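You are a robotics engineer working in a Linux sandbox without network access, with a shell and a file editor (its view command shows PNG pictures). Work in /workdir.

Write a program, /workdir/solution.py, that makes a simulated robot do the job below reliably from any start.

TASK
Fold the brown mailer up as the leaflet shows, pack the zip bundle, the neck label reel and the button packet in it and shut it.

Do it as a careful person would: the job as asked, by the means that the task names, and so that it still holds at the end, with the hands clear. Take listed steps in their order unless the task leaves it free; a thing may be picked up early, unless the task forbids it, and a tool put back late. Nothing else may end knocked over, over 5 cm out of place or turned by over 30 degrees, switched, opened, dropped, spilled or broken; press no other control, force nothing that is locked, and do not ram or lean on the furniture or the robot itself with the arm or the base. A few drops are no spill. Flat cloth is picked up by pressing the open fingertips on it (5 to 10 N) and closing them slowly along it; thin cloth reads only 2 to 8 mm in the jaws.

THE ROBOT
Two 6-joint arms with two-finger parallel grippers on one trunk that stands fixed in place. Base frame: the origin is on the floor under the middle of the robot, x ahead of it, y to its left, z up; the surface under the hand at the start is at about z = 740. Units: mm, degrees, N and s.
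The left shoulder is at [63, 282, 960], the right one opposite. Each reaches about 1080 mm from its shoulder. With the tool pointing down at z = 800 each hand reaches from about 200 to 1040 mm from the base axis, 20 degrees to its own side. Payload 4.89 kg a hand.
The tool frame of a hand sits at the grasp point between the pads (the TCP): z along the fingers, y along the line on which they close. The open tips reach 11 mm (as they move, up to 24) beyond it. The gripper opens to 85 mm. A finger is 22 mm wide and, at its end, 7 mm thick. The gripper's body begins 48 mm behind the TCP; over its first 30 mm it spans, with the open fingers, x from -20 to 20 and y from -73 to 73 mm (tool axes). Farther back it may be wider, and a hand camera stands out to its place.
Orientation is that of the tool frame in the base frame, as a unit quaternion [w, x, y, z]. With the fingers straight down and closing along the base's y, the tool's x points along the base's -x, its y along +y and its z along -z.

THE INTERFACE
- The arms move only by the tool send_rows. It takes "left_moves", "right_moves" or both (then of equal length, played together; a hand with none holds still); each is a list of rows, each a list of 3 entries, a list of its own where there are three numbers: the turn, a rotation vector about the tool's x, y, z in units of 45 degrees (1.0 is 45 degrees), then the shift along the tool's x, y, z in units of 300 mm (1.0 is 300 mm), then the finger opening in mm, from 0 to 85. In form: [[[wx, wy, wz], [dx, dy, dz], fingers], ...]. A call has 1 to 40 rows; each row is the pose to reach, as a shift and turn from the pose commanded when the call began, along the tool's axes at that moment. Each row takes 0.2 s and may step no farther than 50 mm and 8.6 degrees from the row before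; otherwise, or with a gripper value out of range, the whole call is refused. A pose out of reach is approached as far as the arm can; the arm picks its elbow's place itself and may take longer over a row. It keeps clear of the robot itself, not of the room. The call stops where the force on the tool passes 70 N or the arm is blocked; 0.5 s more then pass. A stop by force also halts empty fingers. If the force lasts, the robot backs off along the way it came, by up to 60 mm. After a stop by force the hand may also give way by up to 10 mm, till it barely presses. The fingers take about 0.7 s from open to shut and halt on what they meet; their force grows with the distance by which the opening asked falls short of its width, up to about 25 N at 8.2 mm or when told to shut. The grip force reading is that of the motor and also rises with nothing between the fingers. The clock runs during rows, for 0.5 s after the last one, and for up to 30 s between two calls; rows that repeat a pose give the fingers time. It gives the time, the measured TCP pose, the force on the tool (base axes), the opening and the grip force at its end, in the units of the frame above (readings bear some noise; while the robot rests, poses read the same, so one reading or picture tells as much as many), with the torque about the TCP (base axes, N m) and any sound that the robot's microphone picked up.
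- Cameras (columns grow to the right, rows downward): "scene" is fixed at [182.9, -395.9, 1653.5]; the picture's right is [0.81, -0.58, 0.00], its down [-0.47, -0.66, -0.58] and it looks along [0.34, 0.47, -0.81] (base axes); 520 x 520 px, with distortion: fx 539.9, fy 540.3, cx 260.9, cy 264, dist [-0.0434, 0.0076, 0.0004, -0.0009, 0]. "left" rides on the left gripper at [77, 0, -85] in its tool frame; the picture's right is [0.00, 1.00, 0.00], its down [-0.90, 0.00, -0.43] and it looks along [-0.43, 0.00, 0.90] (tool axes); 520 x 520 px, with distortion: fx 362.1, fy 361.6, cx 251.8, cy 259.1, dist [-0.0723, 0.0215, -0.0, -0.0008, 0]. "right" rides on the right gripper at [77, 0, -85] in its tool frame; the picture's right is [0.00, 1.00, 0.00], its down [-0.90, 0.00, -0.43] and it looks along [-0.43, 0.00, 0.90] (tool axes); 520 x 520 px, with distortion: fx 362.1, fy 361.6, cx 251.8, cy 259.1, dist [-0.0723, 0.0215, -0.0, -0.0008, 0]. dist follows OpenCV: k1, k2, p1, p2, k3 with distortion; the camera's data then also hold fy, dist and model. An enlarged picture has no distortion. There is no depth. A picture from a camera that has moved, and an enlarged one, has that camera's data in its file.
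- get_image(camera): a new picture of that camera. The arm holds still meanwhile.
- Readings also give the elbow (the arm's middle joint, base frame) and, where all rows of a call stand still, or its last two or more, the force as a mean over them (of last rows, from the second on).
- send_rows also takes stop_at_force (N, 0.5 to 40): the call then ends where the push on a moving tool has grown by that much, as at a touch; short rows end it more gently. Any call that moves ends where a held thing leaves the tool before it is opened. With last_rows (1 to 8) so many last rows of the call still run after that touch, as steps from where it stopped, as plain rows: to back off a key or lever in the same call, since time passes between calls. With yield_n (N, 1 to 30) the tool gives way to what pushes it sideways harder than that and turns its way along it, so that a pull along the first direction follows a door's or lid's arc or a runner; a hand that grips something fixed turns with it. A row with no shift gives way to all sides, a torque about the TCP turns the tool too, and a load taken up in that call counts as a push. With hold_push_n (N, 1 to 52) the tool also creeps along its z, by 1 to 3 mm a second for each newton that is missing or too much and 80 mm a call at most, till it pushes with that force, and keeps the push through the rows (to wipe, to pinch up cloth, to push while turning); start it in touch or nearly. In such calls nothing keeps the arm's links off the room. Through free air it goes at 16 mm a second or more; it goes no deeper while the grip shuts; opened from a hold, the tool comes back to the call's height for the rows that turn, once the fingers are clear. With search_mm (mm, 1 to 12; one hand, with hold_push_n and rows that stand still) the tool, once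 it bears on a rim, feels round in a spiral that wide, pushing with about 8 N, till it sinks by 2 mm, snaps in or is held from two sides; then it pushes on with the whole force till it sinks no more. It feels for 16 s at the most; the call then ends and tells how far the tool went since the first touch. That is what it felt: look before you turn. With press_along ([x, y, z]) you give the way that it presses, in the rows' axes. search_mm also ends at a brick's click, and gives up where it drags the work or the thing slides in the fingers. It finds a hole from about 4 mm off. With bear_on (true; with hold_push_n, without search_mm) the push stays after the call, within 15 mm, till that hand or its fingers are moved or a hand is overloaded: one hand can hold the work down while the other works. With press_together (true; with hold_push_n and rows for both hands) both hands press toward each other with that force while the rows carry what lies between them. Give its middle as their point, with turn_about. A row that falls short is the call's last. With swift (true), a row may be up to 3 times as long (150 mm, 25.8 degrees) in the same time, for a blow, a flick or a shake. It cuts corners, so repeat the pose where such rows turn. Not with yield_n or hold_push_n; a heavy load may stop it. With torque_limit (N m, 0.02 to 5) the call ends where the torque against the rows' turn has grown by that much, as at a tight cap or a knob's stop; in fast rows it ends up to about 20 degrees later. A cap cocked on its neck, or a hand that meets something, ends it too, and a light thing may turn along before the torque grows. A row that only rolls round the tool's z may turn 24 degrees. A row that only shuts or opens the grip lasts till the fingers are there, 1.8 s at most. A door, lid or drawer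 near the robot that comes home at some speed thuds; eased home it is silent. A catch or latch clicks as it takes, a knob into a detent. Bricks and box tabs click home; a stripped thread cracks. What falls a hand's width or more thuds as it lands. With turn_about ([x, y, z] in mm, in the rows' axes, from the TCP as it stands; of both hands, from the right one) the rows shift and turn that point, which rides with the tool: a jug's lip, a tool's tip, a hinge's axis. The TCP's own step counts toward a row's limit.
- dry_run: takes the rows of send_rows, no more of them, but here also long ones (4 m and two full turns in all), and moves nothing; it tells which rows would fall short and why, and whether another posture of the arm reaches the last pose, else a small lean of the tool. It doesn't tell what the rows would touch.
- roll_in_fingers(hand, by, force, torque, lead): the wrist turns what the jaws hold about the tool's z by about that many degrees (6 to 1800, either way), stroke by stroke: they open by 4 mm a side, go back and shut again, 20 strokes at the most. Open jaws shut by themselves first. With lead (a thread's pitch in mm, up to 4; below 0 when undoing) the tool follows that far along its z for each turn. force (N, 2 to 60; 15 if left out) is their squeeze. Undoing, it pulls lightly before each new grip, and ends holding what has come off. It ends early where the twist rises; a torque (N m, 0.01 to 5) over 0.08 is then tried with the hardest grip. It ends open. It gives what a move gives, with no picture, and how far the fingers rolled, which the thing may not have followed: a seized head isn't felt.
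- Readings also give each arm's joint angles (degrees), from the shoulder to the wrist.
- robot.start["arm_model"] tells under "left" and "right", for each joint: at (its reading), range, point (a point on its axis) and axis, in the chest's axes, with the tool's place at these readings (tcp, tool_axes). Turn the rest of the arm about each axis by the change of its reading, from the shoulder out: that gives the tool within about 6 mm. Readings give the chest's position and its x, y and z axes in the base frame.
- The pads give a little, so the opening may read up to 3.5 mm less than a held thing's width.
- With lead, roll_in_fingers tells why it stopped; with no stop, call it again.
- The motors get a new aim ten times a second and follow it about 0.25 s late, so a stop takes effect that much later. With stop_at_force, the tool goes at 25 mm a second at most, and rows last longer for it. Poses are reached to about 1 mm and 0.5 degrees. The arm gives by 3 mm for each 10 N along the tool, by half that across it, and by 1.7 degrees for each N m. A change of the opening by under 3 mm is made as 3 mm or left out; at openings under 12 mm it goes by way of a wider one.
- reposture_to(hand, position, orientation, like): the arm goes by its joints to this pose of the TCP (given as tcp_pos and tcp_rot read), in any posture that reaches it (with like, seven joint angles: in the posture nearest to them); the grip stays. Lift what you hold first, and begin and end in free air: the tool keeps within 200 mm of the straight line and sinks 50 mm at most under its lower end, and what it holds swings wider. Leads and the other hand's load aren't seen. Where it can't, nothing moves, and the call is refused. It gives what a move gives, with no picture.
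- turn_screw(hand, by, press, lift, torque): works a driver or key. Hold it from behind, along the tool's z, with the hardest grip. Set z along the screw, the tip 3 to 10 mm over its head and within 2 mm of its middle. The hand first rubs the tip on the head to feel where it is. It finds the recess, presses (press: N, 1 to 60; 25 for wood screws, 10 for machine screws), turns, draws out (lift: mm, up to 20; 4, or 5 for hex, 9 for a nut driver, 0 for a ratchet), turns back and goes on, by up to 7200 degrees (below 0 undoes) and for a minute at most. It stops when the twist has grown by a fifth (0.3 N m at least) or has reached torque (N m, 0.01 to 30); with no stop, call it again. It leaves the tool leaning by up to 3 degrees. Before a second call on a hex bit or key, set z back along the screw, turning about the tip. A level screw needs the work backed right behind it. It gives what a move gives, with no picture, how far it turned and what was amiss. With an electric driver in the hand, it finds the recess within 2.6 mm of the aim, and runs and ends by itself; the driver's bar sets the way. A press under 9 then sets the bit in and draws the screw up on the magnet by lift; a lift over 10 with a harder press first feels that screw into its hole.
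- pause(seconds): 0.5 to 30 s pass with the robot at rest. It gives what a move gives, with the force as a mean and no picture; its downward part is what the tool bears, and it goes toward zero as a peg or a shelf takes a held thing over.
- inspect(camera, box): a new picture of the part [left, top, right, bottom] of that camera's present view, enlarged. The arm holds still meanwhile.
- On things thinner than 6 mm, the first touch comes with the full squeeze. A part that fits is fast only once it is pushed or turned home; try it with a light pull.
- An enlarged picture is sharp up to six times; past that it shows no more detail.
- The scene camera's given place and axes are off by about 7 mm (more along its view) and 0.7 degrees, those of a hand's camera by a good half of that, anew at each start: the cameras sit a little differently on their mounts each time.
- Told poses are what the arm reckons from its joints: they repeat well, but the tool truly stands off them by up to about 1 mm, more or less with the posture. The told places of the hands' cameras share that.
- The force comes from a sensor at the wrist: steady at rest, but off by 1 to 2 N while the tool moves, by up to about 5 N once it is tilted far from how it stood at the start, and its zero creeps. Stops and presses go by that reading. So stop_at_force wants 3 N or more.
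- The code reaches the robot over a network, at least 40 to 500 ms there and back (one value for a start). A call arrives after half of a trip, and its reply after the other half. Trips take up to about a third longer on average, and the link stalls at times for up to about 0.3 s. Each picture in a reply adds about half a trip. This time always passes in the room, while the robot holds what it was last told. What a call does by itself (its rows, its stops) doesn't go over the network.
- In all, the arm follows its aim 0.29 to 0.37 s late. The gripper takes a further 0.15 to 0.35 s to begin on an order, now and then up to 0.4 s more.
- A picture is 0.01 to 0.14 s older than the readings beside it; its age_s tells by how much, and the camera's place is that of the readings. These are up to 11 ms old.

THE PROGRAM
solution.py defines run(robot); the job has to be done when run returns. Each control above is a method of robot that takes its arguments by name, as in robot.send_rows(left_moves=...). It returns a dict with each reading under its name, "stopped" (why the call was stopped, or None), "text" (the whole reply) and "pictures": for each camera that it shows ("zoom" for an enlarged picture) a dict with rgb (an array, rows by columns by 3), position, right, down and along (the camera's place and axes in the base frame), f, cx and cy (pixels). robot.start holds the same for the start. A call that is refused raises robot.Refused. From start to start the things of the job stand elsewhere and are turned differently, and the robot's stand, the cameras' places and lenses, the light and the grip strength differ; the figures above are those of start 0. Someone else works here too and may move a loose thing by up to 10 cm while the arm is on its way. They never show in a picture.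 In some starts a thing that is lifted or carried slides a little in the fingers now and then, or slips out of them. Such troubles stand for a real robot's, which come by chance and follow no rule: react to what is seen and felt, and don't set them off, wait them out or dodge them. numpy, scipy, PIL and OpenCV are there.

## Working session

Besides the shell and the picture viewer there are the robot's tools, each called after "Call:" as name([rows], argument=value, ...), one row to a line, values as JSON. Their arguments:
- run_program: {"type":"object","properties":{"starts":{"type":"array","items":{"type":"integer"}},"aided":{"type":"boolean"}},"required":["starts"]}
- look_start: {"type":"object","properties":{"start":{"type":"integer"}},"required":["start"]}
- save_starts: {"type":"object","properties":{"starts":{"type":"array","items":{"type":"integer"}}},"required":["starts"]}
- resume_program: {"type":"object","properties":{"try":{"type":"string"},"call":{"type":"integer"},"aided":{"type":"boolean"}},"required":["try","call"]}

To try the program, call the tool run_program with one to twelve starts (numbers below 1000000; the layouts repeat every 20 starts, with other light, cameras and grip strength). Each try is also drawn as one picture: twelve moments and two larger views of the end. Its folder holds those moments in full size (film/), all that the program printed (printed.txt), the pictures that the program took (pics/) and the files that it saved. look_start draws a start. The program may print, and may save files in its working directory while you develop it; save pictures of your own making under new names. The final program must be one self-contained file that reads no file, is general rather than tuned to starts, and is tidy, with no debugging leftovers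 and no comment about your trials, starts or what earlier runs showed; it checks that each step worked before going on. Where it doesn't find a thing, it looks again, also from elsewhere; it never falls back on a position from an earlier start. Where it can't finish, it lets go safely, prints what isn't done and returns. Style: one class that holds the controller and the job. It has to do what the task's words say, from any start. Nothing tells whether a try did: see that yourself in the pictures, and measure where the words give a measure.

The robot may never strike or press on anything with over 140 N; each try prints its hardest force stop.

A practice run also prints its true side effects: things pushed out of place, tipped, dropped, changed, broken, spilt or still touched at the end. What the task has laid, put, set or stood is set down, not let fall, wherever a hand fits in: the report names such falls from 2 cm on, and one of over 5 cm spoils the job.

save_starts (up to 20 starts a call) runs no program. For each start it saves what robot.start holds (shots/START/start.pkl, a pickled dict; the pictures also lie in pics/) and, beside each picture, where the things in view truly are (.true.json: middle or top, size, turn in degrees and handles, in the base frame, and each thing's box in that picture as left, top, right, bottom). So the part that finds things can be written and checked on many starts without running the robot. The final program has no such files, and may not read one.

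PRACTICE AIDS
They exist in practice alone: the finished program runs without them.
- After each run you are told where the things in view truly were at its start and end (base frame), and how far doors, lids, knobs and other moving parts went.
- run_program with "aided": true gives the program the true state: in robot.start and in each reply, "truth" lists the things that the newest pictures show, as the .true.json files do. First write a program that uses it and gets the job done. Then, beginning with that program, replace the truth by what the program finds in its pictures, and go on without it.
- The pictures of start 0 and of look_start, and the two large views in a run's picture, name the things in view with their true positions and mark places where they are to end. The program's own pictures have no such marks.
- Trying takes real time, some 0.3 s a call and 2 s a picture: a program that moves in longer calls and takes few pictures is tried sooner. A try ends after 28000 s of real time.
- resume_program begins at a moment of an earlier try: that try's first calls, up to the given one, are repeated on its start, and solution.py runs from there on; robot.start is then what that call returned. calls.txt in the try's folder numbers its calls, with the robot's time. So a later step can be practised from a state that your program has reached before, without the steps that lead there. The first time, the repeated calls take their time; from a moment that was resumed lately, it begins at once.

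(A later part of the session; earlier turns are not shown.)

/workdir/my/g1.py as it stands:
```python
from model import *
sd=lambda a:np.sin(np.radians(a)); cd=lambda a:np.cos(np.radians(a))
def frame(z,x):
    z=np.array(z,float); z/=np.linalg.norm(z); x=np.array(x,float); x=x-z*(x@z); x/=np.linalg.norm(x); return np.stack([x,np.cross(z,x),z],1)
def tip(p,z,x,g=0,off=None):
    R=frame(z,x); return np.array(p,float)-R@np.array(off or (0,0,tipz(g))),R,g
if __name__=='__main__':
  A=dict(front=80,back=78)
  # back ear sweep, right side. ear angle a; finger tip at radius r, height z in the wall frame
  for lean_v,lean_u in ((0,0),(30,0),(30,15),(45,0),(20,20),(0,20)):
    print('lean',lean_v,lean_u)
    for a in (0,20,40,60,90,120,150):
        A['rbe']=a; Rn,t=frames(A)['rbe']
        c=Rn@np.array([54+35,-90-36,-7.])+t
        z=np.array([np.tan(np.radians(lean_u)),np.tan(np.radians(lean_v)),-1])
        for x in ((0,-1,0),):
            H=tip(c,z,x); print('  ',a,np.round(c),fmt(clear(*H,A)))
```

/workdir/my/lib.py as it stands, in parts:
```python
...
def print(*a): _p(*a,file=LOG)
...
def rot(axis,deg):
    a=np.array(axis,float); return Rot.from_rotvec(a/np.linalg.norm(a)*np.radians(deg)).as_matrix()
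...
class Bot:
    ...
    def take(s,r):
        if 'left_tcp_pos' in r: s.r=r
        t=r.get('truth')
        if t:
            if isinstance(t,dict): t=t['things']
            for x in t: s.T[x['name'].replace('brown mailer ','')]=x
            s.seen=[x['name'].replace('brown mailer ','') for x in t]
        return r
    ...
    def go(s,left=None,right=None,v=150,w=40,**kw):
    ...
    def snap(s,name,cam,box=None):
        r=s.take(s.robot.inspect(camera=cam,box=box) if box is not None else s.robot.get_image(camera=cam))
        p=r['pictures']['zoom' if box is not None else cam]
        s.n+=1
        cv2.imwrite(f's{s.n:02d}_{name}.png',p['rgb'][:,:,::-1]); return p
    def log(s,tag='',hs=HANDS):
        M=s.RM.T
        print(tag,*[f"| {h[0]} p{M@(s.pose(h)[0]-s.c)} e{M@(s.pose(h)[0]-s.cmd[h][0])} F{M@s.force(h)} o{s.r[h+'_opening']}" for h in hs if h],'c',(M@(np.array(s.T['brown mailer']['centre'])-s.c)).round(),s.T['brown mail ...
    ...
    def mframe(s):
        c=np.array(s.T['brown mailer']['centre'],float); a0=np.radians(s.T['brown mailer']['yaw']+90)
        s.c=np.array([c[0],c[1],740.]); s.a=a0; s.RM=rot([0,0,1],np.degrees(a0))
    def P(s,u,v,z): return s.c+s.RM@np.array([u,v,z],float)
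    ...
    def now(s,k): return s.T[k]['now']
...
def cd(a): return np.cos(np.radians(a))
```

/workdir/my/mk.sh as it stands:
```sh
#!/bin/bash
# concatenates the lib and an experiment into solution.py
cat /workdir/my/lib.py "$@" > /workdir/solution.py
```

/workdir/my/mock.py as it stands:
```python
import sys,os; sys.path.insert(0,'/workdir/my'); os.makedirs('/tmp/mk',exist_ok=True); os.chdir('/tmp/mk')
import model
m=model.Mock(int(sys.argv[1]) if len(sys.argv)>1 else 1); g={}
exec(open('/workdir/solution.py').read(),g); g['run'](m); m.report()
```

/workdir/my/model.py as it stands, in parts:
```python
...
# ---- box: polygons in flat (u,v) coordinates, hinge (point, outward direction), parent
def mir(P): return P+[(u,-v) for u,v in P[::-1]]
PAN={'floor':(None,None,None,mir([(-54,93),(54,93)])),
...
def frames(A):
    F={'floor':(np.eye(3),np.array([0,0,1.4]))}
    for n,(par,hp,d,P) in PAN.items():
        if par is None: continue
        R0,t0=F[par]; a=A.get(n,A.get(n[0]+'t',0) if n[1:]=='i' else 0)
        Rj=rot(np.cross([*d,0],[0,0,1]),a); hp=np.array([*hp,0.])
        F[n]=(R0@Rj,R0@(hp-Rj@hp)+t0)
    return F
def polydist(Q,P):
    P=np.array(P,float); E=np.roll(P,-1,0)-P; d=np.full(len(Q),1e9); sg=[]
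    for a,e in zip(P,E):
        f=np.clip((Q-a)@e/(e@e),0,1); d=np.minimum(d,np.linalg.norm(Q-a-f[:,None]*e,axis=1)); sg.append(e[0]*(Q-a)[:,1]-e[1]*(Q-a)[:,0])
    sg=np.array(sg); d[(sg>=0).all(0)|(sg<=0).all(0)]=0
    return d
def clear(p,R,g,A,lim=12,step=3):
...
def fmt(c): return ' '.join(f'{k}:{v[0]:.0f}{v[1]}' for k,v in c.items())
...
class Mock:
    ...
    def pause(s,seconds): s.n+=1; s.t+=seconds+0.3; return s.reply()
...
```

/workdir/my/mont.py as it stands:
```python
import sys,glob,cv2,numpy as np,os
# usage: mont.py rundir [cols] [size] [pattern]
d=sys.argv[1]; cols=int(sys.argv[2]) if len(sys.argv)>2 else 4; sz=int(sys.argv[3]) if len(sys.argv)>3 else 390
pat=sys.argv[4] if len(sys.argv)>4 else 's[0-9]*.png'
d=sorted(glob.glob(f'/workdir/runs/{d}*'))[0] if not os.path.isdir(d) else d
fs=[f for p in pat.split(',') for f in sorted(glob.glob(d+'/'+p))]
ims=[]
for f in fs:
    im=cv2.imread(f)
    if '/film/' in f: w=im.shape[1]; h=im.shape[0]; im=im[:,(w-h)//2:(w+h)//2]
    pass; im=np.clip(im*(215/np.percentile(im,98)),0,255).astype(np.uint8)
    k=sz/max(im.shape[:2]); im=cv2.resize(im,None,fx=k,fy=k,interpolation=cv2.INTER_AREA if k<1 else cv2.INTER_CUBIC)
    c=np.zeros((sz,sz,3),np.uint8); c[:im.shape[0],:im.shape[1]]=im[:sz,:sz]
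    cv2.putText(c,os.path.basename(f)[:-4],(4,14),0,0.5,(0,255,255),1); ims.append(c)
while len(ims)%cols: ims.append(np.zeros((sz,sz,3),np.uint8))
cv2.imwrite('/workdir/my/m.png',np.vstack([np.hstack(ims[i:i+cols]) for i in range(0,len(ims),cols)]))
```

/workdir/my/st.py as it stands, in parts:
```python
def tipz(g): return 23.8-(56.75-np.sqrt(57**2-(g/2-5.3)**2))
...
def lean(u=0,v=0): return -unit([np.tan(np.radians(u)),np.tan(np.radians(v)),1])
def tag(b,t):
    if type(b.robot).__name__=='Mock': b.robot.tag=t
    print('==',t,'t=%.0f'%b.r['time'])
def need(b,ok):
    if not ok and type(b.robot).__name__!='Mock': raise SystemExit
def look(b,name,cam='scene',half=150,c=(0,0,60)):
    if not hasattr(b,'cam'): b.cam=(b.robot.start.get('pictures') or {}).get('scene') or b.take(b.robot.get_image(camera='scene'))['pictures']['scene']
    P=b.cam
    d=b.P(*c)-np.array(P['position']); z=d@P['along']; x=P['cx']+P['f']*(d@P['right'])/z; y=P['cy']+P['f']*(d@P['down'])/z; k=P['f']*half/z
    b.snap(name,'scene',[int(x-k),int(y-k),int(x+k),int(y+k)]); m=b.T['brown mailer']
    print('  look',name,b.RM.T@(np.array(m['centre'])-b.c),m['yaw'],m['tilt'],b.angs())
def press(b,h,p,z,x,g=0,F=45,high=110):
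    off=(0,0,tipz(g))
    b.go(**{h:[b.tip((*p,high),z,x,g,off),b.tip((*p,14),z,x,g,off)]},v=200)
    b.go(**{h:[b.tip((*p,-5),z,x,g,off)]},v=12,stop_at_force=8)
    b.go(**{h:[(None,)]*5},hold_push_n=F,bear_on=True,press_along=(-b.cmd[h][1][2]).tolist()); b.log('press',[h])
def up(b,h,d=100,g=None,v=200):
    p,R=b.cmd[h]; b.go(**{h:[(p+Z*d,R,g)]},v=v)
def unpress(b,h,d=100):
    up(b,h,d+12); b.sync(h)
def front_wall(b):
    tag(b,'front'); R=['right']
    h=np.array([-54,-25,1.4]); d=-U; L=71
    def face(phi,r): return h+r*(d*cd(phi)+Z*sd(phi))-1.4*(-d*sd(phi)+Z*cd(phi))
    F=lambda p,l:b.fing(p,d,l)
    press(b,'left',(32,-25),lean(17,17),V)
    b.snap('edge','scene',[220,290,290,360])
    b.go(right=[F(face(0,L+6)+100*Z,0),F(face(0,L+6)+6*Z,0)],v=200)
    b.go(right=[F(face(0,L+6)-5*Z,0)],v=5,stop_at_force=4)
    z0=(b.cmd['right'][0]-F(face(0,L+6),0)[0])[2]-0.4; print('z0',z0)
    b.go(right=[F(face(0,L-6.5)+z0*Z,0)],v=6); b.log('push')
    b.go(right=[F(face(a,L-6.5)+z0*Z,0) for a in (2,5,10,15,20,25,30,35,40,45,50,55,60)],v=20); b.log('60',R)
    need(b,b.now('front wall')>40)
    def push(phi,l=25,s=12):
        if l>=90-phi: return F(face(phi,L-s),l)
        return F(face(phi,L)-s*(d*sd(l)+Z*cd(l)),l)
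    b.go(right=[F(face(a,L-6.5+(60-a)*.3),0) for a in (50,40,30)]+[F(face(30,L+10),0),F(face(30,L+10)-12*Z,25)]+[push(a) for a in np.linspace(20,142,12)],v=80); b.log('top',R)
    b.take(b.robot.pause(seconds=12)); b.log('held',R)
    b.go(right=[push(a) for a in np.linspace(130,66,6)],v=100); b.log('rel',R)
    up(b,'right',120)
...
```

View /workdir/my/m.png

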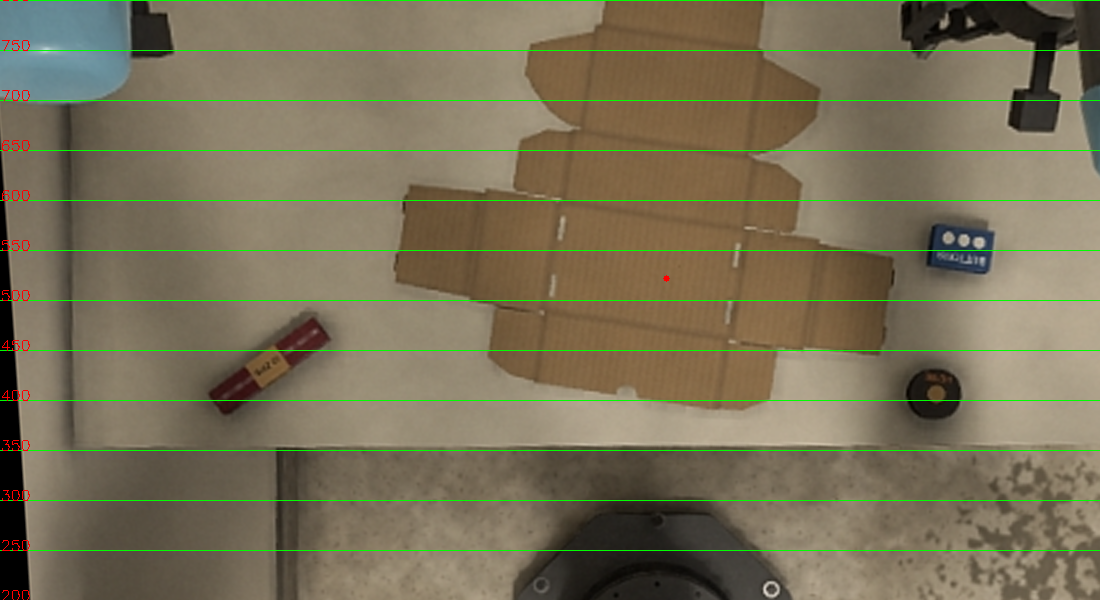

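```bash
cd /workdir/my; python3 - <<'EOF'
s=open('st.py').read()
s=s[:s.index('def front_wall')]
s+='''
def mock(b): return type(b.robot).__name__=='Mock'
def refresh(b):
    if not mock(b): b.mframe()
def drag(b,h,c,a):
    tag(b,'drag'); T=lambda z:b.tip((0,0,z),-Z,-U,85,(0,0,tipz(85)))
    b.go(**{h:[T(100),T(12)]},v=250)
    b.go(**{h:[T(-5)]},v=12,stop_at_force=6); up(b,h,-2.5); b.log('press',[h])
    z=b.cmd[h][0][2]; b.c=np.array([*c,740.]); b.RM=rot(Z,a); p,R,g=T(0); p[2]=z
    b.go(**{h:[(p,R,g)]},v=80,w=25); b.log('moved',[h]); up(b,h,40); b.log('up',[h]); refresh(b)
def front_wall(b):
    tag(b,'front'); R=['right']
    h=np.array([-54,-40,1.4]); L=71
    def face(phi,r): return h+r*(-U*cd(phi)+Z*sd(phi))-1.4*(U*sd(phi)+Z*cd(phi))
    def push(phi,l=28,s=16):
        f=lean(-l,0)
        if l>=90-phi+12: return b.tip(face(phi,L-12),f,-V,0,(0,-4.8*sg,23.8))
        return b.tip(face(phi,L),f,-V,0,(0,-11*sg,23.8-s))
    sg=-np.sign(frame(lean(-28,0),-V)[0,1])
    press(b,'left',(21,0),lean(17,17),V,high=45)
    b.snap('edge','scene',[220,300,300,380])
    p,Rr,g=push(0); u=b.RM@U
    b.go(right=[(p-u*14+Z*100,Rr,0),(p-u*14,Rr,0)],v=250); b.log('down',R)
    b.go(right=[push(a) for a in (0,5,10,15,20)],v=40); b.log('20')
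    b.go(right=[push(a) for a in (30,40,50,60)],v=60); b.log('60')
    need(b,mock(b) or b.now('front wall')>40)
    b.go(right=[push(a) for a in np.linspace(70,142,8)],v=80); b.log('top',R)
    b.take(b.robot.pause(seconds=12)); b.log('held',R)
    b.go(right=[push(a) for a in np.linspace(130,75,6)],v=100)
    p,Rr=b.cmd['right']; b.go(right=[(p-u*15,Rr),(p+b.RM@np.array([0,-150,120]),Rr)],v=250); b.log('rel',R)
    unpress(b,'left',100); refresh(b)
def wallpose(b,h,phi,v,g,tilt=0,dz=0,depth=30,side=15):
    # hand on the front wall standing at phi, fingers reaching depth below its top; the box is tipped about the wall's foot
    s=1 if h=='left' else -1; a=phi-tilt; d=-U*cd(a)+Z*sd(a)
    p=np.array([-54,v,1.4+dz])+d*(71-depth)
    return b.tip(p,-(d*cd(side)+s*V*sd(side)),s*V,g,(0,0,23.8))
def pinch(b,h,v,phi=82):
    t=wallpose(b,h,phi,v,36,depth=-25)
    b.go(**{h:[(t[0]+Z*30,t[1],36),t,wallpose(b,h,phi,v,36)]},v=200)
    b.go(**{h:[(None,None,0)]}); b.log('pinch',[h])
def back_wall(b):
    tag(b,'back'); R=['right']
    def A(phi,r,bend): return np.array([54+71*cd(phi)+(r-71)*cd(phi+bend)+1.4*sd(phi),-60,1.4+71*sd(phi)+(r-71)*sd(phi+bend)-1.4*cd(phi)])
    F=lambda p:b.tip(p,lean(0,-45),-U,0,(0,0,23.8))
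    def push(phi,bend=8):
        if phi<=80:
            p=A(phi,200,bend)+np.array([11,0,-34]); p[2]=max(p[2],6); return F(p)
        return F(A(phi,160,bend)+11*U)
    pinch(b,'left',0+30)
    out=b.RM@np.array([0,-45.,0]); t=push(0)
    b.go(left=[wallpose(b,'left',82,30,0,tilt=18,dz=25)],right=[(t[0]+out+Z*120,t[1],0)],v=250); b.log('lifted')
    look(b,'lift',half=260,c=(80,0,30)); print({k:b.T[k]['centre'] for k in b.T if k in('tuck flap','lid','brown mailer')})
    b.go(right=[(t[0]+out,t[1]),t],v=150); b.log('under',R)
    b.go(left=[wallpose(b,'left',82,30,0,tilt=0,dz=0)],v=60,w=15); b.log('lowered')
    b.go(left=[(None,None,36)]); b.go(left=[wallpose(b,'left',82,30,36,depth=-30)]); b.log('released')
    press(b,'left',(0,-10),lean(-8,25),-U,high=100)
    look(b,'held',half=220,c=(60,0,60))
    for seg in ((10,20,30),(40,50,60),(70,80)):
        b.go(right=[push(a) for a in seg],v=100); b.log(seg[-1],R)
    look(b,'b80',half=220,c=(60,0,60))
    need(b,mock(b) or b.T['lid']['centre'][2]>800)
    b.go(right=[push(a,0) for a in (65,50,35)],v=150); b.log('rel',R)
    unpress(b,'left',100); refresh(b); press(b,'left',(0,158),lean(0,20),V,g=85,high=110)
    b.go(right=[push(a) for a in (45,60,70,80,95,110,125,139)],v=120); b.log('top',R)
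    look(b,'b140',half=220,c=(0,0,60))
    b.take(b.robot.pause(seconds=12)); b.log('held',R)
    b.go(right=[push(a,0) for a in (125,110,95,80,68)],v=150); b.log('rel',R)
    p,Rr=b.cmd['right']; b.go(right=[(p+b.RM@np.array([0,-150,30.]),Rr)],v=200)
    unpress(b,'left',150); refresh(b)
    look(b,'bdone',half=220,c=(0,0,60))
'''
open('st.py','w').write(s)
EOF
cat > x1.py <<'EOF'
def run(robot):
    b=Bot(robot); b.mframe()
    try: drag(b,'left',(347+95,60),0); front_wall(b); back_wall(b)
    except SystemExit: pass
EOF
./mk.sh st.py x1.py; python3 mock.py; cat > g3.py <<'EOF'
from g1 import *
l=28
def face(phi,r): return np.array([-54-r*cd(phi)-1.4*sd(phi),-40,1.4+r*sd(phi)-1.4*cd(phi)])
f=-np.array([-sd(l),0,cd(l)]); sg=-np.sign(frame(f,(0,-1,0))[0,1]); print(sg)
for phi in (0,20,60,70,80,140):
    H=tip(face(phi,59),f,(0,-1,0),0,(0,-4.8*sg,23.8)) if l>=102-phi else tip(face(phi,71),f,(0,-1,0),0,(0,-11*sg,23.8-16))
    print(phi,fmt(clear(*H,dict(front=phi))), fmt(clear(*H,dict(front=phi+4))))
EOF
python3 g3.py
```

```text
front         chest   -79.7 call 10 right
front         gap      30.8 call 13 lcyl-grip
back          chest   -29.7 call 20 left
time 112 calls 46
1.0
0 table:-22pad+ front:-1fin- table:-22pad+ front:-0fin-
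20 table:3pad+ front:-1fin- table:3pad+ front:2fin-
60 front:-1fin- front:3fin-
70 front:-1fin- front:1fin-
80 front:-1fin- front:-1fin-
140 front:-0pad- front:4pad-
```

Call:
run_program(starts=[1], aided=true)

```text
start 1: the program ran to its end; ended at 84 s after 33 calls; force stops 0; side effects: trims box is still touched; picture: runs/015_start1/film.png
truly, at the start (base frame, mm): brown mailer middle [522.0, 34.0, 741.0], turned -99.0 degrees; zip bundle middle [428.0, 399.0, 748.0], turned 126.0 degrees; brown mailer inside top [526.0, 34.0, 743.0], turned -99.0 degrees; neck label reel middle [400.0, -248.0, 748.0], turned -98.0 degrees; button packet middle [542.0, -274.0, 748.0], turned 82.0 degrees; brown mailer right lid wing middle [681.0, -99.0, 741.0], turned to 0.0 degrees (shut 90.0, open 0.0); brown mailer right back ear middle [592.0, -91.0, 741.0], turned to 0.0 degrees (shut 90.0, open 0.0); brown mailer right inner wall middle [491.0, -169.0, 741.0], turned to 0.0 degrees (shut 90.0, open 0.0); brown mailer right wall top middle [497.0, -132.0, 741.0], turned to 0.0 degrees (shut 90.0, open 0.0); brown mailer right outer wall middle [503.0, -93.0, 741.0], turned to -0.0 degrees (shut 90.0, open 0.0); brown mailer lid middle [698.0, 8.0, 741.0], turned to -0.0 degrees (shut 90.0, open 0.0); brown mailer tuck flap middle [781.0, -5.0, 741.0], turned to -0.0 degrees (shut 90.0, open 0.0); brown mailer back wall middle [611.0, 21.0, 741.0], turned to -0.0 degrees (shut 90.0, open 0.0); brown mailer left inner wall middle [553.0, 238.0, 741.0], turned to 0.0 degrees (shut 90.0, open 0.0); brown mailer left wall top middle [547.0, 200.0, 741.0], turned to 0.0 degrees (shut 90.0, open 0.0); brown mailer left back ear middle [626.0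, 134.0, 741.0], turned to 0.0 degrees (shut 90.0, open 0.0)
truly, at the end (base frame, mm): brown mailer middle [471.0, 53.0, 741.0], turned -91.0 degrees; zip bundle middle [428.0, 399.0, 748.0], turned 126.0 degrees; brown mailer inside top [475.0, 53.0, 743.0], turned -91.0 degrees; neck label reel middle [400.0, -248.0, 748.0], turned -98.0 degrees; button packet middle [542.0, -274.0, 748.0], turned 82.0 degrees; brown mailer front wall middle [412.0, 54.0, 776.0], turned to 82.2 degrees (shut 90.0, open 0.0); brown mailer back wall middle [561.0, 51.0, 742.0], turned to 0.0 degrees (shut 90.0, open 0.0); brown mailer right front ear middle [410.0, -60.0, 775.0], turned to -0.8 degrees (shut 90.0, open 0.0); brown mailer right outer wall middle [468.0, -76.0, 742.0], turned to 0.5 degrees (shut 90.0, open 0.0); brown mailer left front ear middle [415.0, 168.0, 775.0], turned to -0.8 degrees (shut 90.0, open 0.0); brown mailer left outer wall middle [474.0, 182.0, 742.0], turned to 0.0 degrees (shut 90.0, open 0.0); brown mailer right back ear middle [557.0, -63.0, 742.0], turned to 0.6 degrees (shut 90.0, open 0.0); brown mailer left back ear middle [562.0, 165.0, 742.0], turned to 0.0 degrees (shut 90.0, open 0.0); brown mailer right wall top middle [467.0, -115.0, 742.0], turned to 0.0 degrees (shut 90.0, open 0.0); brown mailer left wall top middle [475.0, 221.0, 742.0], turned to -0.0 degrees (shut 90.0, open 0.0); brown mailer lid middle [648.0, 49.0, 742.0], turned to -0.0 degrees (shut 90.0, open 0.0)
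truly, parts that move: brown mailer right lid wing turns from 90 (shut) to 0 (open) degrees: 0 at the start, 0 to 0.6 on the way, 0.6 at the end; brown mailer right back ear turns from 90 (shut) to 0 (open) degrees: 0 at the start, 0 to 0.6 on the way, 0.6 at the end; brown mailer right inner wall turns from 90 (shut) to 0 (open) degrees: 0 at the start, 0 to 0 on the way, -0 at the end; brown mailer right wall top turns from 90 (shut) to 0 (open) degrees: 0 at the start, 0 to 0 on the way, 0 at the end; brown mailer right outer wall turns from 90 (shut) to 0 (open) degrees: -0 at the start, -0 to 0.5 on the way, 0.5 at the end; brown mailer lid turns from 90 (shut) to 0 (open) degrees: -0 at the start, -0 to 0.4 on the way, -0 at the end; brown mailer tuck flap turns from 90 (shut) to 0 (open) degrees: -0 at the start, -0 to 1.6 on the way, 0.5 at the end; brown mailer back wall turns from 90 (shut) to 0 (open) degrees: -0 at the start, -0 to -0 on the way, 0 at the end
```

```bash
cd /workdir; cat runs/015_start1/log.txt | cut -c1-220; python3 my/mont.py 015 4 390; tail -n 1 runs/015_start1/calls.txt
```

```text
== drag t=0
press | l p[ 0.2  0.3 14. ] e[0.2 0.3 2.3] F[-2.1  1.1  7. ] o85.5 c [0. 0. 1.] -99.0 
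moved | l p[ 1.6 -0.5 14.1] e[ 1.6 -0.5  2.4] F[ 2.2 -0.9  6.7] o85.5 c [ 27. -11.   1.] -94.0 
up | l p[ 0.1  0.3 51.6] e[ 0.1  0.3 -0.1] F[-0.6  0.5 -0.4] o85.1 c [ 27. -11.   2.] -94.0 
== front t=10
press | l p[27.9  6.6 27.7] e[0. 0. 0.] F[-12.8   2.4  44.4] o0.0 c [0. 0. 1.] -94.0 
down | r p[-152.2  -40.4    0.6] e[ 0.2 -0.4 -1.1] F[-0.5 -1.1  2.2] o0.0 c [0. 0. 1.] -94.0 
20 | l p[28.2  6.5 27.7] e[ 0.3 -0.1  0. ] F[-11.6   2.6  43.7] o0.0 | r p[-136.1  -40.1   24.5] e[-1.6 -0.1 -1.6] F[-7.4 -2.3  0.5] o0.0 c [0. 0. 1.] -94.0 f=19
60 | l p[28.4  6.5 27.7] e[ 0.5 -0.1  0. ] F[-11.3   2.2  43.8] o0.0 | r p[-105.   -40.3   63. ] e[-1.  -0.3 -0.9] F[-3.7 -1.4  1.1] o0.0 c [0. 0. 1.] -94.0 f=60
top | r p[-25.6 -40.2  59.1] e[-1.8 -0.2  1.5] F[-6.6 -2.6  6.5] o0.0 c [0. 0. 1.] -94.0 f=139 lfe=-7 rfe=-7
held | r p[-24.5 -40.2  58.6] e[-0.7 -0.2  1. ] F[-5.1 -2.6  5.5] o0.0 c [1. 0. 1.] -94.0 f=140 lfe=-10 rfe=-10
rel | r p[ -85.6 -189.8  196.9] e[0.5 0.2 0.1] F[ 0.1 -0.7  1.6] o0.0 c [1. 0. 1.] -94.0 f=83
== back t=51
pinch | l p[-62.7  36.7  65. ] e[0.2 0.6 0.2] F[-1.6 -0.1  0.3] o3.0 c [-0.  1.  2.] -94.0 f=82
lifted | l p[-81.4  36.5  83.8] e[ 0.6  0.3 -0.1] F[-0.5 -1.1 -1.4] o3.0 | r p[ 265.  -121.5  142.7] e[ 1.3  0.3 -0.1] F[-2.4 -2.6 -0.4] o0.0 c [-1.  1. 22.] -94.0 f=60
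  look lift [-1.1  0.9 22. ] -94.0 4 f=60
{'brown mailer': [469.0, 50.0, 762.0], 'lid': [647.0, 36.0, 742.0], 'tuck flap': [730.0, 32.0, 744.0]}
under | r p[265.6 -77.5  23. ] e[ 1.8 -0.6  0.2] F[-1.2 -5.7  0.2] o0.0 c [-0.  5. 22.] -92.0 f=60 tFlap=2
lowered | l p[-62.4  36.8  65.7] e[0.5 0.7 0.9] F[-1.3  1.3  0.5] o3.7 | r p[265.1 -76.7  22.9] e[1.4 0.1 0.1] F[-1.5 -5.1 -0.2] o0.0 c [1. 4. 2.] -92.0 f=82
released | l p[-71.4  36.8 124.2] e[-0.2  0.6  0. ] F[-1.2 -0.5 -0.9] o35.9 | r p[264.8 -76.3  22.8] e[ 1.   0.5 -0. ] F[-2.1 -3.5 -0.6] o0.0 c [1. 4. 2.] -91.0 f=82
press | l p[-2.6  0.6 25.7] e[0. 0. 0.] F[-8.4  1.6 43.8] o0.0 c [1. 4. 1.] -91.0 f=82
  look held [0.7 4.1 1. ] -91.0 0 f=82
30 | r p[229.6 -76.3  98.3] e[0.7 0.6 0.4] F[-2.5 -3.  -1.2] o0.0 c [1. 4. 1.] -91.0 f=82
60 | r p[150.7 -77.2 165.9] e[ 0.6 -0.3  1.3] F[-1.7 -3.  -0.9] o0.0 c [1. 4. 1.] -91.0 f=82
80 | r p[ 83.6 -77.  184. ] e[ 0.4 -0.1  1.2] F[-1.4 -2.8 -0.5] o0.0 c [1. 4. 1.] -91.0 f=82
  look b80 [0.7 4.1 1. ] -91.0 0 f=82
33 83.8 s inspect
```

View /workdir/my/m.png

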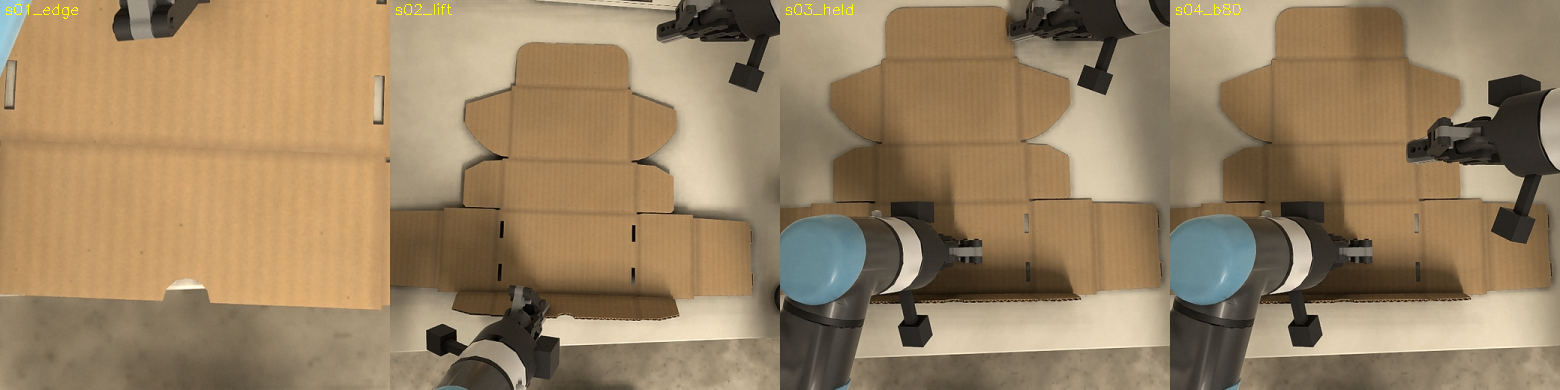

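```bash
cd /workdir/my
python3 - <<'EOF'
m=open('model.py').read()
kin=m[m.index('def mir(P)'):m.index('def polydist')]
s=open('st.py').read()
s=s.replace("def mock(b)",kin+'''def spot(name,A,uv):
    # a point on the outer face of a panel and that face's normal
    R,t=frames(A)[name]; return R@np.array([*uv,-1.4])+t,-R[:,2]
def against(b,p,n,z,x,g=0,finger=0):
    # fingertip bearing on the plane through p with normal n; finger = side of the tool's y that touches (0: both, shut)
    R=frame(z,x); t=tipz(g); sides=(finger,) if finger else (1,-1)
    Q=np.array([(i,s*(g/2+j),t-k) for i in(-11,11) for s in sides for j,k in((0,0),(4.8,0),(12,6.5))])@R.T
    c=R@np.array([0,finger*(g/2+2.4),t])
    return b.P(*(p-c-n*((Q-c)@n).min())),b.RM@R,g
def chk(b,T,A,lab=''):
    if mock(b):
        import model
        print('   chk',lab,model.fmt(model.clear(b.RM.T@(T[0]-b.c),b.RM.T@T[1],T[2],A,lim=8)))
    return T
def mock(b)''')
s=s.replace("b.go(**{h:[T(-5)]},v=12,stop_at_force=6); up(b,h,-2.5); b.log('press',[h])","b.go(**{h:[T(-5)]},v=12,stop_at_force=6); up(b,h,-5); b.log('press',[h])")
s=s.replace("v=80,w=25); b.log('moved'","v=45,w=15); b.log('moved'")
a=s.index('def wallpose'); e=s.index('def pinch')
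s=s[:a]+'''def wallpose(b,h,phi,v,g,roll=0,about=0,dz=0,depth=30,side=15):
    # hand on the front wall standing at phi, fingers reaching depth below its top; the box is rolled about the line v=about
    s=1 if h=='left' else -1; d=-U*cd(phi)+Z*sd(phi); Q=rot(U,-s*roll); o=V*s*about
    p=np.array([-54,s*v,1.4+dz])+d*(71-depth)
    return b.tip(Q@(p-o)+o,Q@-(d*cd(side)+s*V*sd(side)),Q@(s*V),g,(0,0,23.8))
'''+s[e:]
s=s.replace("left=[wallpose(b,'left',82,30,0,tilt=18,dz=25)]","left=[wallpose(b,'left',82,30,0,roll=13,about=200)]").replace("wallpose(b,'left',82,30,0,tilt=0,dz=0)","wallpose(b,'left',82,30,0)")
s=s.replace("    b.go(right=[(t[0]+out,t[1]),t],v=150)","    need(b,mock(b) or b.T['lid']['centre'][2]>760)\n    b.go(right=[(t[0]+out,t[1]),t],v=150)")
s+='''
def ears(b,s):
    W,H=('left','right') if s>0 else ('right','left'); n=W[0]; tag(b,'ears '+W); A=dict(front=88,back=82)
    pinch(b,H,30); b.go(**{H:[wallpose(b,H,88,30,0,dz=-2)]}); b.log('held',[H])
    def back(a,lu,lv,wall=82):
        B={**A,n+'be':a,'back':wall}; return chk(b,against(b,*spot(n+'be',B,(76,s*128)),lean(lu,s*lv),-U),B,f'be{a}')
    def front(a,lu,lv):
        B={**A,n+'fe':a}; return chk(b,against(b,*spot(n+'fe',B,(-86,s*126)),lean(lu,s*lv),-U),B,f'fe{a}')
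    off=lambda t,u,v,z:(t[0]+b.RM@np.array([u,s*v,z],float),*t[1:])
    t=back(0,0,42); b.go(**{W:[off(t,18,90,110),off(t,18,50,30),off(t,18,0,0)]},v=250)
    for seg in ([(0,0,42),(20,0,42),(40,-8,40)],[(60,-16,35),(80,-22,30),(100,-25,25)],[(120,-25,20),(140,-25,15),(155,-25,12)]):
        b.go(**{W:[back(*x) for x in seg]},v=80); b.log('be%d'%seg[-1][0],[W])
    look(b,'be',half=110,c=(0,s*70,40)); b.take(b.robot.pause(seconds=2))
    b.go(**{W:[back(120,-25,20),back(90,-22,28),back(55,-16,35)]},v=120); A[n+'be']=80
    t=front(0,0,15); p,R=b.cmd[W]
    b.go(**{W:[(p+b.RM@np.array([-10,s*30,75]),R),off(t,-15,0,65),off(t,-15,0,0)]},v=200); b.log('rel',[W])
    for seg in ([(0,0,15),(20,0,15),(40,0,15),(60,5,15),(80,10,15)],[(100,12,12),(120,15,10),(140,18,8),(152,18,8)]):
        b.go(**{W:[front(*x) for x in seg]},v=80); b.log('fe%d'%seg[-1][0],[W])
    look(b,'fe',half=110,c=(0,s*70,40)); b.take(b.robot.pause(seconds=2))
    b.go(**{W:[front(120,15,10),front(90,12,15),front(55,5,15)]},v=120)
    p,R=b.cmd[W]; b.go(**{W:[(p+b.RM@np.array([0,s*90,40]),R)]},v=200)
    look(b,'ears',half=110,c=(0,s*70,40))
def side(b,s):
    W,H=('left','right') if s>0 else ('right','left'); n=W[0]; tag(b,'side '+W); A={'front':88,'back':82,n+'fe':90,n+'be':90}
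    inner=-s
    def edge(phi,psi):
        B={**A,n+'o':phi,n+'t':psi/2}; p,_=spot(n+'i',B,(0,s*240)); T=b.tip(p,lean(0,s*45),-U,0,(0,inner*12,23.8-22))
        T[0][2]=max(T[0][2],740+6+17); return chk(b,T,B,f'edge{phi}')
    def face(phi,psi,l,g,rho=40):
        B={**A,n+'o':phi,n+'t':psi/2}; p,nn=spot(n+'i',B,(0,s*(171.2+rho)))
        if g is None:
            g=30
            for _ in range(4):
                T=against(b,p,nn,lean(0,s*l),-U,g,inner); q=b.RM.T@(T[0]+T[1]@np.array([0,-inner*g/2,tipz(g)])-b.c); g+=(94.7+0.5-s*q[1])/cd(l)
        return chk(b,against(b,p,nn,lean(0,s*l),-U,g,inner),B,f'face{phi} {psi} g{g:.0f}')
    t=edge(0,0); t=(t[0]-b.RM@V*s*12,*t[1:]); out=b.RM@V*s*50
    b.go(**{H:[wallpose(b,H,88,30,0,roll=9,about=150)],W:[(t[0]+out+Z*60,*t[1:])]},v=200); b.log('lifted')
    b.go(**{W:[(t[0]+out,*t[1:]),t]},v=150); b.log('under',[W])
    b.go(**{H:[wallpose(b,H,88,30,0,dz=-2)]},v=60,w=15); b.log('lowered')
    b.go(**{W:[edge(a,12) for a in (12,20,30,40)]},v=100); b.log('40')
    b.go(**{W:[face(50,14,45,0),face(65,14,40,15),face(80,14,30,35),face(90,14,25,50)]},v=100); b.log('90')
    look(b,'up',half=110,c=(0,s*70,60))
    b.go(**{W:[face(90,a,25,52) for a in (30,50,70)]+[face(90,90,22,None,36)]},v=60); b.log('roll90')
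    look(b,'r90',half=110,c=(0,s*70,60))
    b.go(**{W:[face(90,a,l,None,r) for a,l,r in ((105,16,36),(120,10,38),(135,5,41),(150,0,45),(165,0,48))]},v=40); b.log('roll165')
    look(b,'r165',half=110,c=(0,s*70,60))
    r=b.go(**{W:[b.tip((0,s*89.8,25),-Z,-U,0),(None,),(None,),(None,)]}); b.log('shut'); print(r['text'][-300:] if 'click' in r['text'] else 'no click')
    b.go(**{W:[(None,None,30)]}); b.log('open'); up(b,W,100)
    b.go(**{H:[(None,None,36)]}); b.go(**{H:[wallpose(b,H,88,30,36,depth=-40)]})
    look(b,'done',half=110,c=(0,s*70,60))
'''
open('st.py','w').write(s)
EOF
cat > x1.py <<'EOF'
def run(robot):
    b=Bot(robot); b.mframe()
    try: drag(b,'left',(347+95,60),0); front_wall(b); back_wall(b); ears(b,-1); side(b,-1)
    except SystemExit: pass
EOF
./mk.sh st.py x1.py; python3 mock.py; grep chk /tmp/mk/log.txt
```

```text
front         chest   -79.7 call 10 right
front         gap      30.8 call 13 lcyl-grip
back          chest    -9.4 call 20 right
ears right    chest    34.5 call 47 left
side right    gap      36.4 call 73 lplug-grip
time 165 calls 80
   chk be0 rbe:-1fin+ rwing:-1knu2+
   chk be0 rbe:-1fin+ rwing:-1knu2+
   chk be20 rbe:-0fin+ rwing:-1knu2+
   chk be40 rbe:-1fin+
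   chk be60 rbe:-1fin+
   chk be80 rbe:-1fin+
   chk be100 rbe:-1fin+
   chk be120 rbe:-1fin+
   chk be140 rbe:-1fin+
   chk be155 rbe:0pad+
   chk be120 rbe:-1fin+
   chk be90 rbe:-0fin+
   chk be55 rbe:-1fin+
   chk fe0 rfe:-1fin+
   chk fe0 rfe:-1fin+
   chk fe20 rfe:-0fin+
   chk fe40 rfe:-1fin+
   chk fe60 rfe:-1fin+
   chk fe80 rfe:-1fin+
   chk fe100 rfe:-1fin+
   chk fe120 lid:7plug rfe:-1fin+ rwing:1plug
   chk fe140 lid:-1plug rfe:-1fin+ rwing:-1plug
   chk fe152 lid:4plug rfe:-0fin+ rwing:3plug
   chk fe120 lid:7plug rfe:-1fin+ rwing:1plug
   chk fe90 rfe:-1fin+
   chk fe55 rfe:-1fin+
   chk edge0 table:2fin- ri:-0pad-
   chk edge12 ri:-1fin+
   chk edge20 ri:-1fin+
   chk edge30 ri:-1fin+
   chk edge40 ri:-1fin+
   chk face50 14 g0 ri:-1fin+
   chk face65 14 g15 ri:-1fin+
   chk face80 14 g35 ri:-1fin+
   chk face90 14 g50 ri:-1fin+
   chk face90 30 g52 ri:-0pad+
   chk face90 50 g52 ri:0pad+
   chk face90 70 g52 ro:7pad- rt:7pad- ri:0pad+
   chk face90 90 g44 rfe:5pad- rbe:4pad- ro:1pad- rt:4pad- ri:0pad+
   chk face90 105 g42 rfe:4pad- rbe:4pad- ro:0pad- rt:5pad- ri:-0pad+
   chk face90 120 g41 rfe:4pad- rbe:4pad- ro:1pad- rt:4pad- ri:0pad+
   chk face90 135 g37 rfe:4pad- rbe:4pad- ro:0pad- rt:3pad- ri:-0pad+
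   chk face90 150 g32 rfe:4pad- rbe:4pad- ro:1pad- rt:1pad- ri:0pad+
   chk face90 165 g22 rfe:4pad- rbe:4pad- ro:0pad- rt:4fin2- ri:-0pad+
```

```bash
cd /workdir/my; python3 - <<'EOF'
s=open('st.py').read()
s=s.replace("t=back(0,0,42)","t=back(0,6,50)").replace("[(0,0,42),(20,0,42),(40,-8,40)]","[(0,6,50),(20,0,48),(40,-8,42)]")
s=s.replace("[(100,12,12),(120,15,10),(140,18,8),(152,18,8)]","[(100,10,12),(120,10,10),(140,10,8),(152,11,8)]").replace("front(120,15,10),front(90,12,15)","front(120,10,10),front(90,10,15)")
open('st.py','w').write(s)
EOF
./mk.sh st.py x1.py; python3 mock.py; grep chk /tmp/mk/log.txt | grep -E "wing|lid"
```

```text
front         chest   -79.7 call 10 right
front         gap      30.8 call 13 lcyl-grip
back          chest    -9.4 call 20 right
ears right    chest    34.5 call 47 left
ears right    gap      34.6 call 59 lplug-grip
side right    gap      36.4 call 73 lplug-grip
time 165 calls 80
   chk be0 rbe:-0fin+ rwing:2knu2+
   chk be0 rbe:-0fin+ rwing:2knu2+
   chk be20 rbe:-0fin+ rwing:1knu2+
```

Call:
run_program(starts=[1], aided=true)

```text
start 1: the program ran to its end; ended at 85 s after 33 calls; force stops 0; side effects: trims box is still touched; picture: runs/016_start1/film.png
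truly, at the start (base frame, mm): brown mailer middle [522.0, 34.0, 741.0], turned -99.0 degrees; zip bundle middle [428.0, 399.0, 748.0], turned 126.0 degrees; brown mailer inside top [526.0, 34.0, 743.0], turned -99.0 degrees; neck label reel middle [400.0, -248.0, 748.0], turned -98.0 degrees; button packet middle [542.0, -274.0, 748.0], turned 82.0 degrees; brown mailer right lid wing middle [681.0, -99.0, 741.0], turned to 0.0 degrees (shut 90.0, open 0.0); brown mailer right back ear middle [592.0, -91.0, 741.0], turned to 0.0 degrees (shut 90.0, open 0.0); brown mailer right inner wall middle [491.0, -169.0, 741.0], turned to 0.0 degrees (shut 90.0, open 0.0); brown mailer right wall top middle [497.0, -132.0, 741.0], turned to 0.0 degrees (shut 90.0, open 0.0); brown mailer right outer wall middle [503.0, -93.0, 741.0], turned to -0.0 degrees (shut 90.0, open 0.0); brown mailer lid middle [698.0, 8.0, 741.0], turned to -0.0 degrees (shut 90.0, open 0.0); brown mailer tuck flap middle [781.0, -5.0, 741.0], turned to -0.0 degrees (shut 90.0, open 0.0); brown mailer back wall middle [611.0, 21.0, 741.0], turned to -0.0 degrees (shut 90.0, open 0.0); brown mailer left inner wall middle [553.0, 238.0, 741.0], turned to 0.0 degrees (shut 90.0, open 0.0); brown mailer left wall top middle [547.0, 200.0, 741.0], turned to 0.0 degrees (shut 90.0, open 0.0); brown mailer left back ear middle [626.0, 134.0, 741.0], turned to 0.0 degrees (shut 90.0, open 0.0)
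truly, at the end (base frame, mm): brown mailer middle [451.0, 61.0, 741.0], turned -90.0 degrees; zip bundle middle [428.0, 399.0, 748.0], turned 126.0 degrees; brown mailer inside top [455.0, 61.0, 743.0], turned -90.0 degrees; neck label reel middle [400.0, -248.0, 748.0], turned -98.0 degrees; button packet middle [542.0, -274.0, 748.0], turned 82.0 degrees; brown mailer front wall middle [393.0, 61.0, 776.0], turned to 83.0 degrees (shut 90.0, open 0.0); brown mailer back wall middle [541.0, 62.0, 741.0], turned to -0.0 degrees (shut 90.0, open 0.0); brown mailer right front ear middle [393.0, -53.0, 775.0], turned to -0.9 degrees (shut 90.0, open 0.0); brown mailer right outer wall middle [452.0, -68.0, 742.0], turned to 0.1 degrees (shut 90.0, open 0.0); brown mailer left front ear middle [392.0, 175.0, 775.0], turned to -0.8 degrees (shut 90.0, open 0.0); brown mailer left outer wall middle [451.0, 190.0, 742.0], turned to 0.2 degrees (shut 90.0, open 0.0); brown mailer right back ear middle [540.0, -52.0, 742.0], turned to 0.1 degrees (shut 90.0, open 0.0); brown mailer left back ear middle [539.0, 176.0, 742.0], turned to 0.1 degrees (shut 90.0, open 0.0); brown mailer right wall top middle [452.0, -106.0, 742.0], turned to 0.1 degrees (shut 90.0, open 0.0); brown mailer left wall top middle [451.0, 229.0, 742.0], turned to 1.0 degrees (shut 90.0, open 0.0); brown mailer lid middle [629.0, 62.0, 742.0], turned to 0.0 degrees (shut 90.0, open 0.0)
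truly, parts that move: brown mailer right lid wing turns from 90 (shut) to 0 (open) degrees: 0 at the start, 0 to 0.6 on the way, 0.6 at the end; brown mailer right back ear turns from 90 (shut) to 0 (open) degrees: 0 at the start, 0 to 0.1 on the way, 0.1 at the end; brown mailer right inner wall turns from 90 (shut) to 0 (open) degrees: 0 at the start, 0 to 0 on the way, -0 at the end; brown mailer right wall top turns from 90 (shut) to 0 (open) degrees: 0 at the start, 0 to 0.1 on the way, 0.1 at the end; brown mailer right outer wall turns from 90 (shut) to 0 (open) degrees: -0 at the start, -0 to 0.1 on the way, 0.1 at the end; brown mailer lid turns from 90 (shut) to 0 (open) degrees: -0 at the start, -0 to 0.8 on the way, 0 at the end; brown mailer tuck flap turns from 90 (shut) to 0 (open) degrees: -0 at the start, -0 to 0.1 on the way, 0.1 at the end; brown mailer back wall turns from 90 (shut) to 0 (open) degrees: -0 at the start, -0 to 1.3 on the way, -0 at the end
```

```bash
cd /workdir; cat runs/016_start1/log.txt | cut -c1-220; python3 my/mont.py 016 5 312; tail -n 1 runs/016_start1/calls.txt
```

```text
== drag t=0
press | l p[ 0.1 -0.2 13.9] e[ 0.1 -0.2  4.8] F[-3.6  1.4 11.7] o85.5 c [0. 0. 1.] -99.0 
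moved | l p[ 1.8 -0.5 13.7] e[ 1.8 -0.5  4.6] F[ 1.8 -1.2 11.5] o86.6 c [10. -5.  1.] -94.0 
up | l p[ 0.4 -0.2 49.5] e[ 0.4 -0.2  0.4] F[-0.8  0.3  0. ] o85.1 c [ 9. -4.  2.] -94.0 
== front t=11
press | l p[27.9  7.1 27.7] e[0. 0. 0.] F[-13.    2.   45.9] o0.0 c [0. 0. 1.] -94.0 
down | r p[-152.2  -40.3    0.8] e[ 0.2 -0.3 -0.9] F[-0.3 -1.1  1.6] o0.0 c [0. 0. 1.] -94.0 
20 | l p[28.3  7.  27.7] e[ 0.4 -0.1  0. ] F[-12.3   1.9  45.4] o0.0 | r p[-135.9  -40.1   24.3] e[-1.4 -0.1 -1.8] F[-4.1 -0.5 -1.1] o0.0 c [0. 0. 1.] -94.0 f=19
60 | l p[28.4  7.  27.7] e[ 0.5 -0.1  0. ] F[-11.7   1.5  45.7] o0.0 | r p[-104.8  -40.3   62.9] e[-0.8 -0.3 -1. ] F[-3.6 -0.5  0.9] o0.0 c [1. 0. 1.] -94.0 f=60
top | r p[-24.9 -40.   59.2] e[-1.1 -0.   1.6] F[-4.7 -3.2  7.3] o0.0 c [1. 0. 1.] -94.0 f=139 lfe=-7 rfe=-7
held | r p[-24.3 -40.3  58.7] e[-0.6 -0.3  1.1] F[-4.1 -1.8  6.8] o0.0 c [1. 0. 1.] -94.0 f=140 lfe=-9 rfe=-9
rel | r p[ -85.7 -190.3  196.1] e[ 0.3 -0.3 -0.7] F[-0.2 -0.1  1.6] o0.0 c [ 1. -1.  1.] -94.0 f=83
== back t=51
pinch | l p[-63.2  36.1  65.8] e[-0.3 -0.1  1. ] F[-1.4  0.2  0.3] o3.0 c [-1. -0.  2.] -94.0 f=82
lifted | l p[-62.8  55.1 100.8] e[0.1 0.1 0.8] F[-1.7 -0.6 -0.9] o3.0 | r p[ 263.9 -121.9  142.9] e[ 0.2 -0.1  0.1] F[-2.3 -2.6 -0.5] o0.0 c [-0.  4. 43.] -94.0 f=78 lI=3 lO=2 lT=4
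  look lift [-0.3  4.  43. ] -94.0 13 f=78 lI=3 lO=2 lT=4
{'brown mailer': [452.0, 60.0, 783.0], 'lid': [628.0, 45.0, 773.0], 'tuck flap': [712.0, 38.0, 769.0]}
under | r p[263.4 -76.7  23.3] e[-0.4  0.1  0.5] F[-1.7 -3.3 -0.2] o0.0 c [-0.  4. 43.] -94.0 f=78 lO=2 lT=4
lowered | l p[-62.6  36.6  65.8] e[0.3 0.5 1. ] F[-1.2  1.4  0.2] o3.3 | r p[263.3 -77.2  23. ] e[-0.4 -0.4  0.2] F[-2.2 -4.9 -0.2] o0.0 c [-0.  1.  7.] -93.0 f=88
released | l p[-71.8  36.2 124.8] e[-0.5  0.   0.6] F[-1.3 -0.6 -0.7] o35.9 | r p[263.2 -76.7  23.1] e[-0.6  0.1  0.3] F[-2.  -2.7 -0.1] o0.0 c [-1.  5.  2.] -90.0 f=83
press | l p[-3.2  0.6 25.8] e[0. 0. 0.] F[-8.8  0.6 44.5] o0.0 c [-1.  5.  1.] -90.0 f=83
  look held [-1.3  4.9  1. ] -90.0 0 f=83
30 | r p[228.2 -77.5  98.3] e[-0.7 -0.6  0.4] F[-1.6 -2.8 -0.8] o0.0 c [-1.  5.  1.] -90.0 f=83
60 | r p[149.9 -76.7 164.8] e[-0.1  0.1  0.2] F[-1.8 -3.  -0.5] o0.0 c [-1.  5.  1.] -90.0 f=83
80 | r p[ 83.1 -77.  183.1] e[-0.1 -0.2  0.3] F[-1.7 -3.2 -0.4] o0.0 c [-1.  5.  1.] -90.0 f=83
  look b80 [-1.3  4.9  1. ] -90.0 0 f=83
33 85.0 s inspect
```

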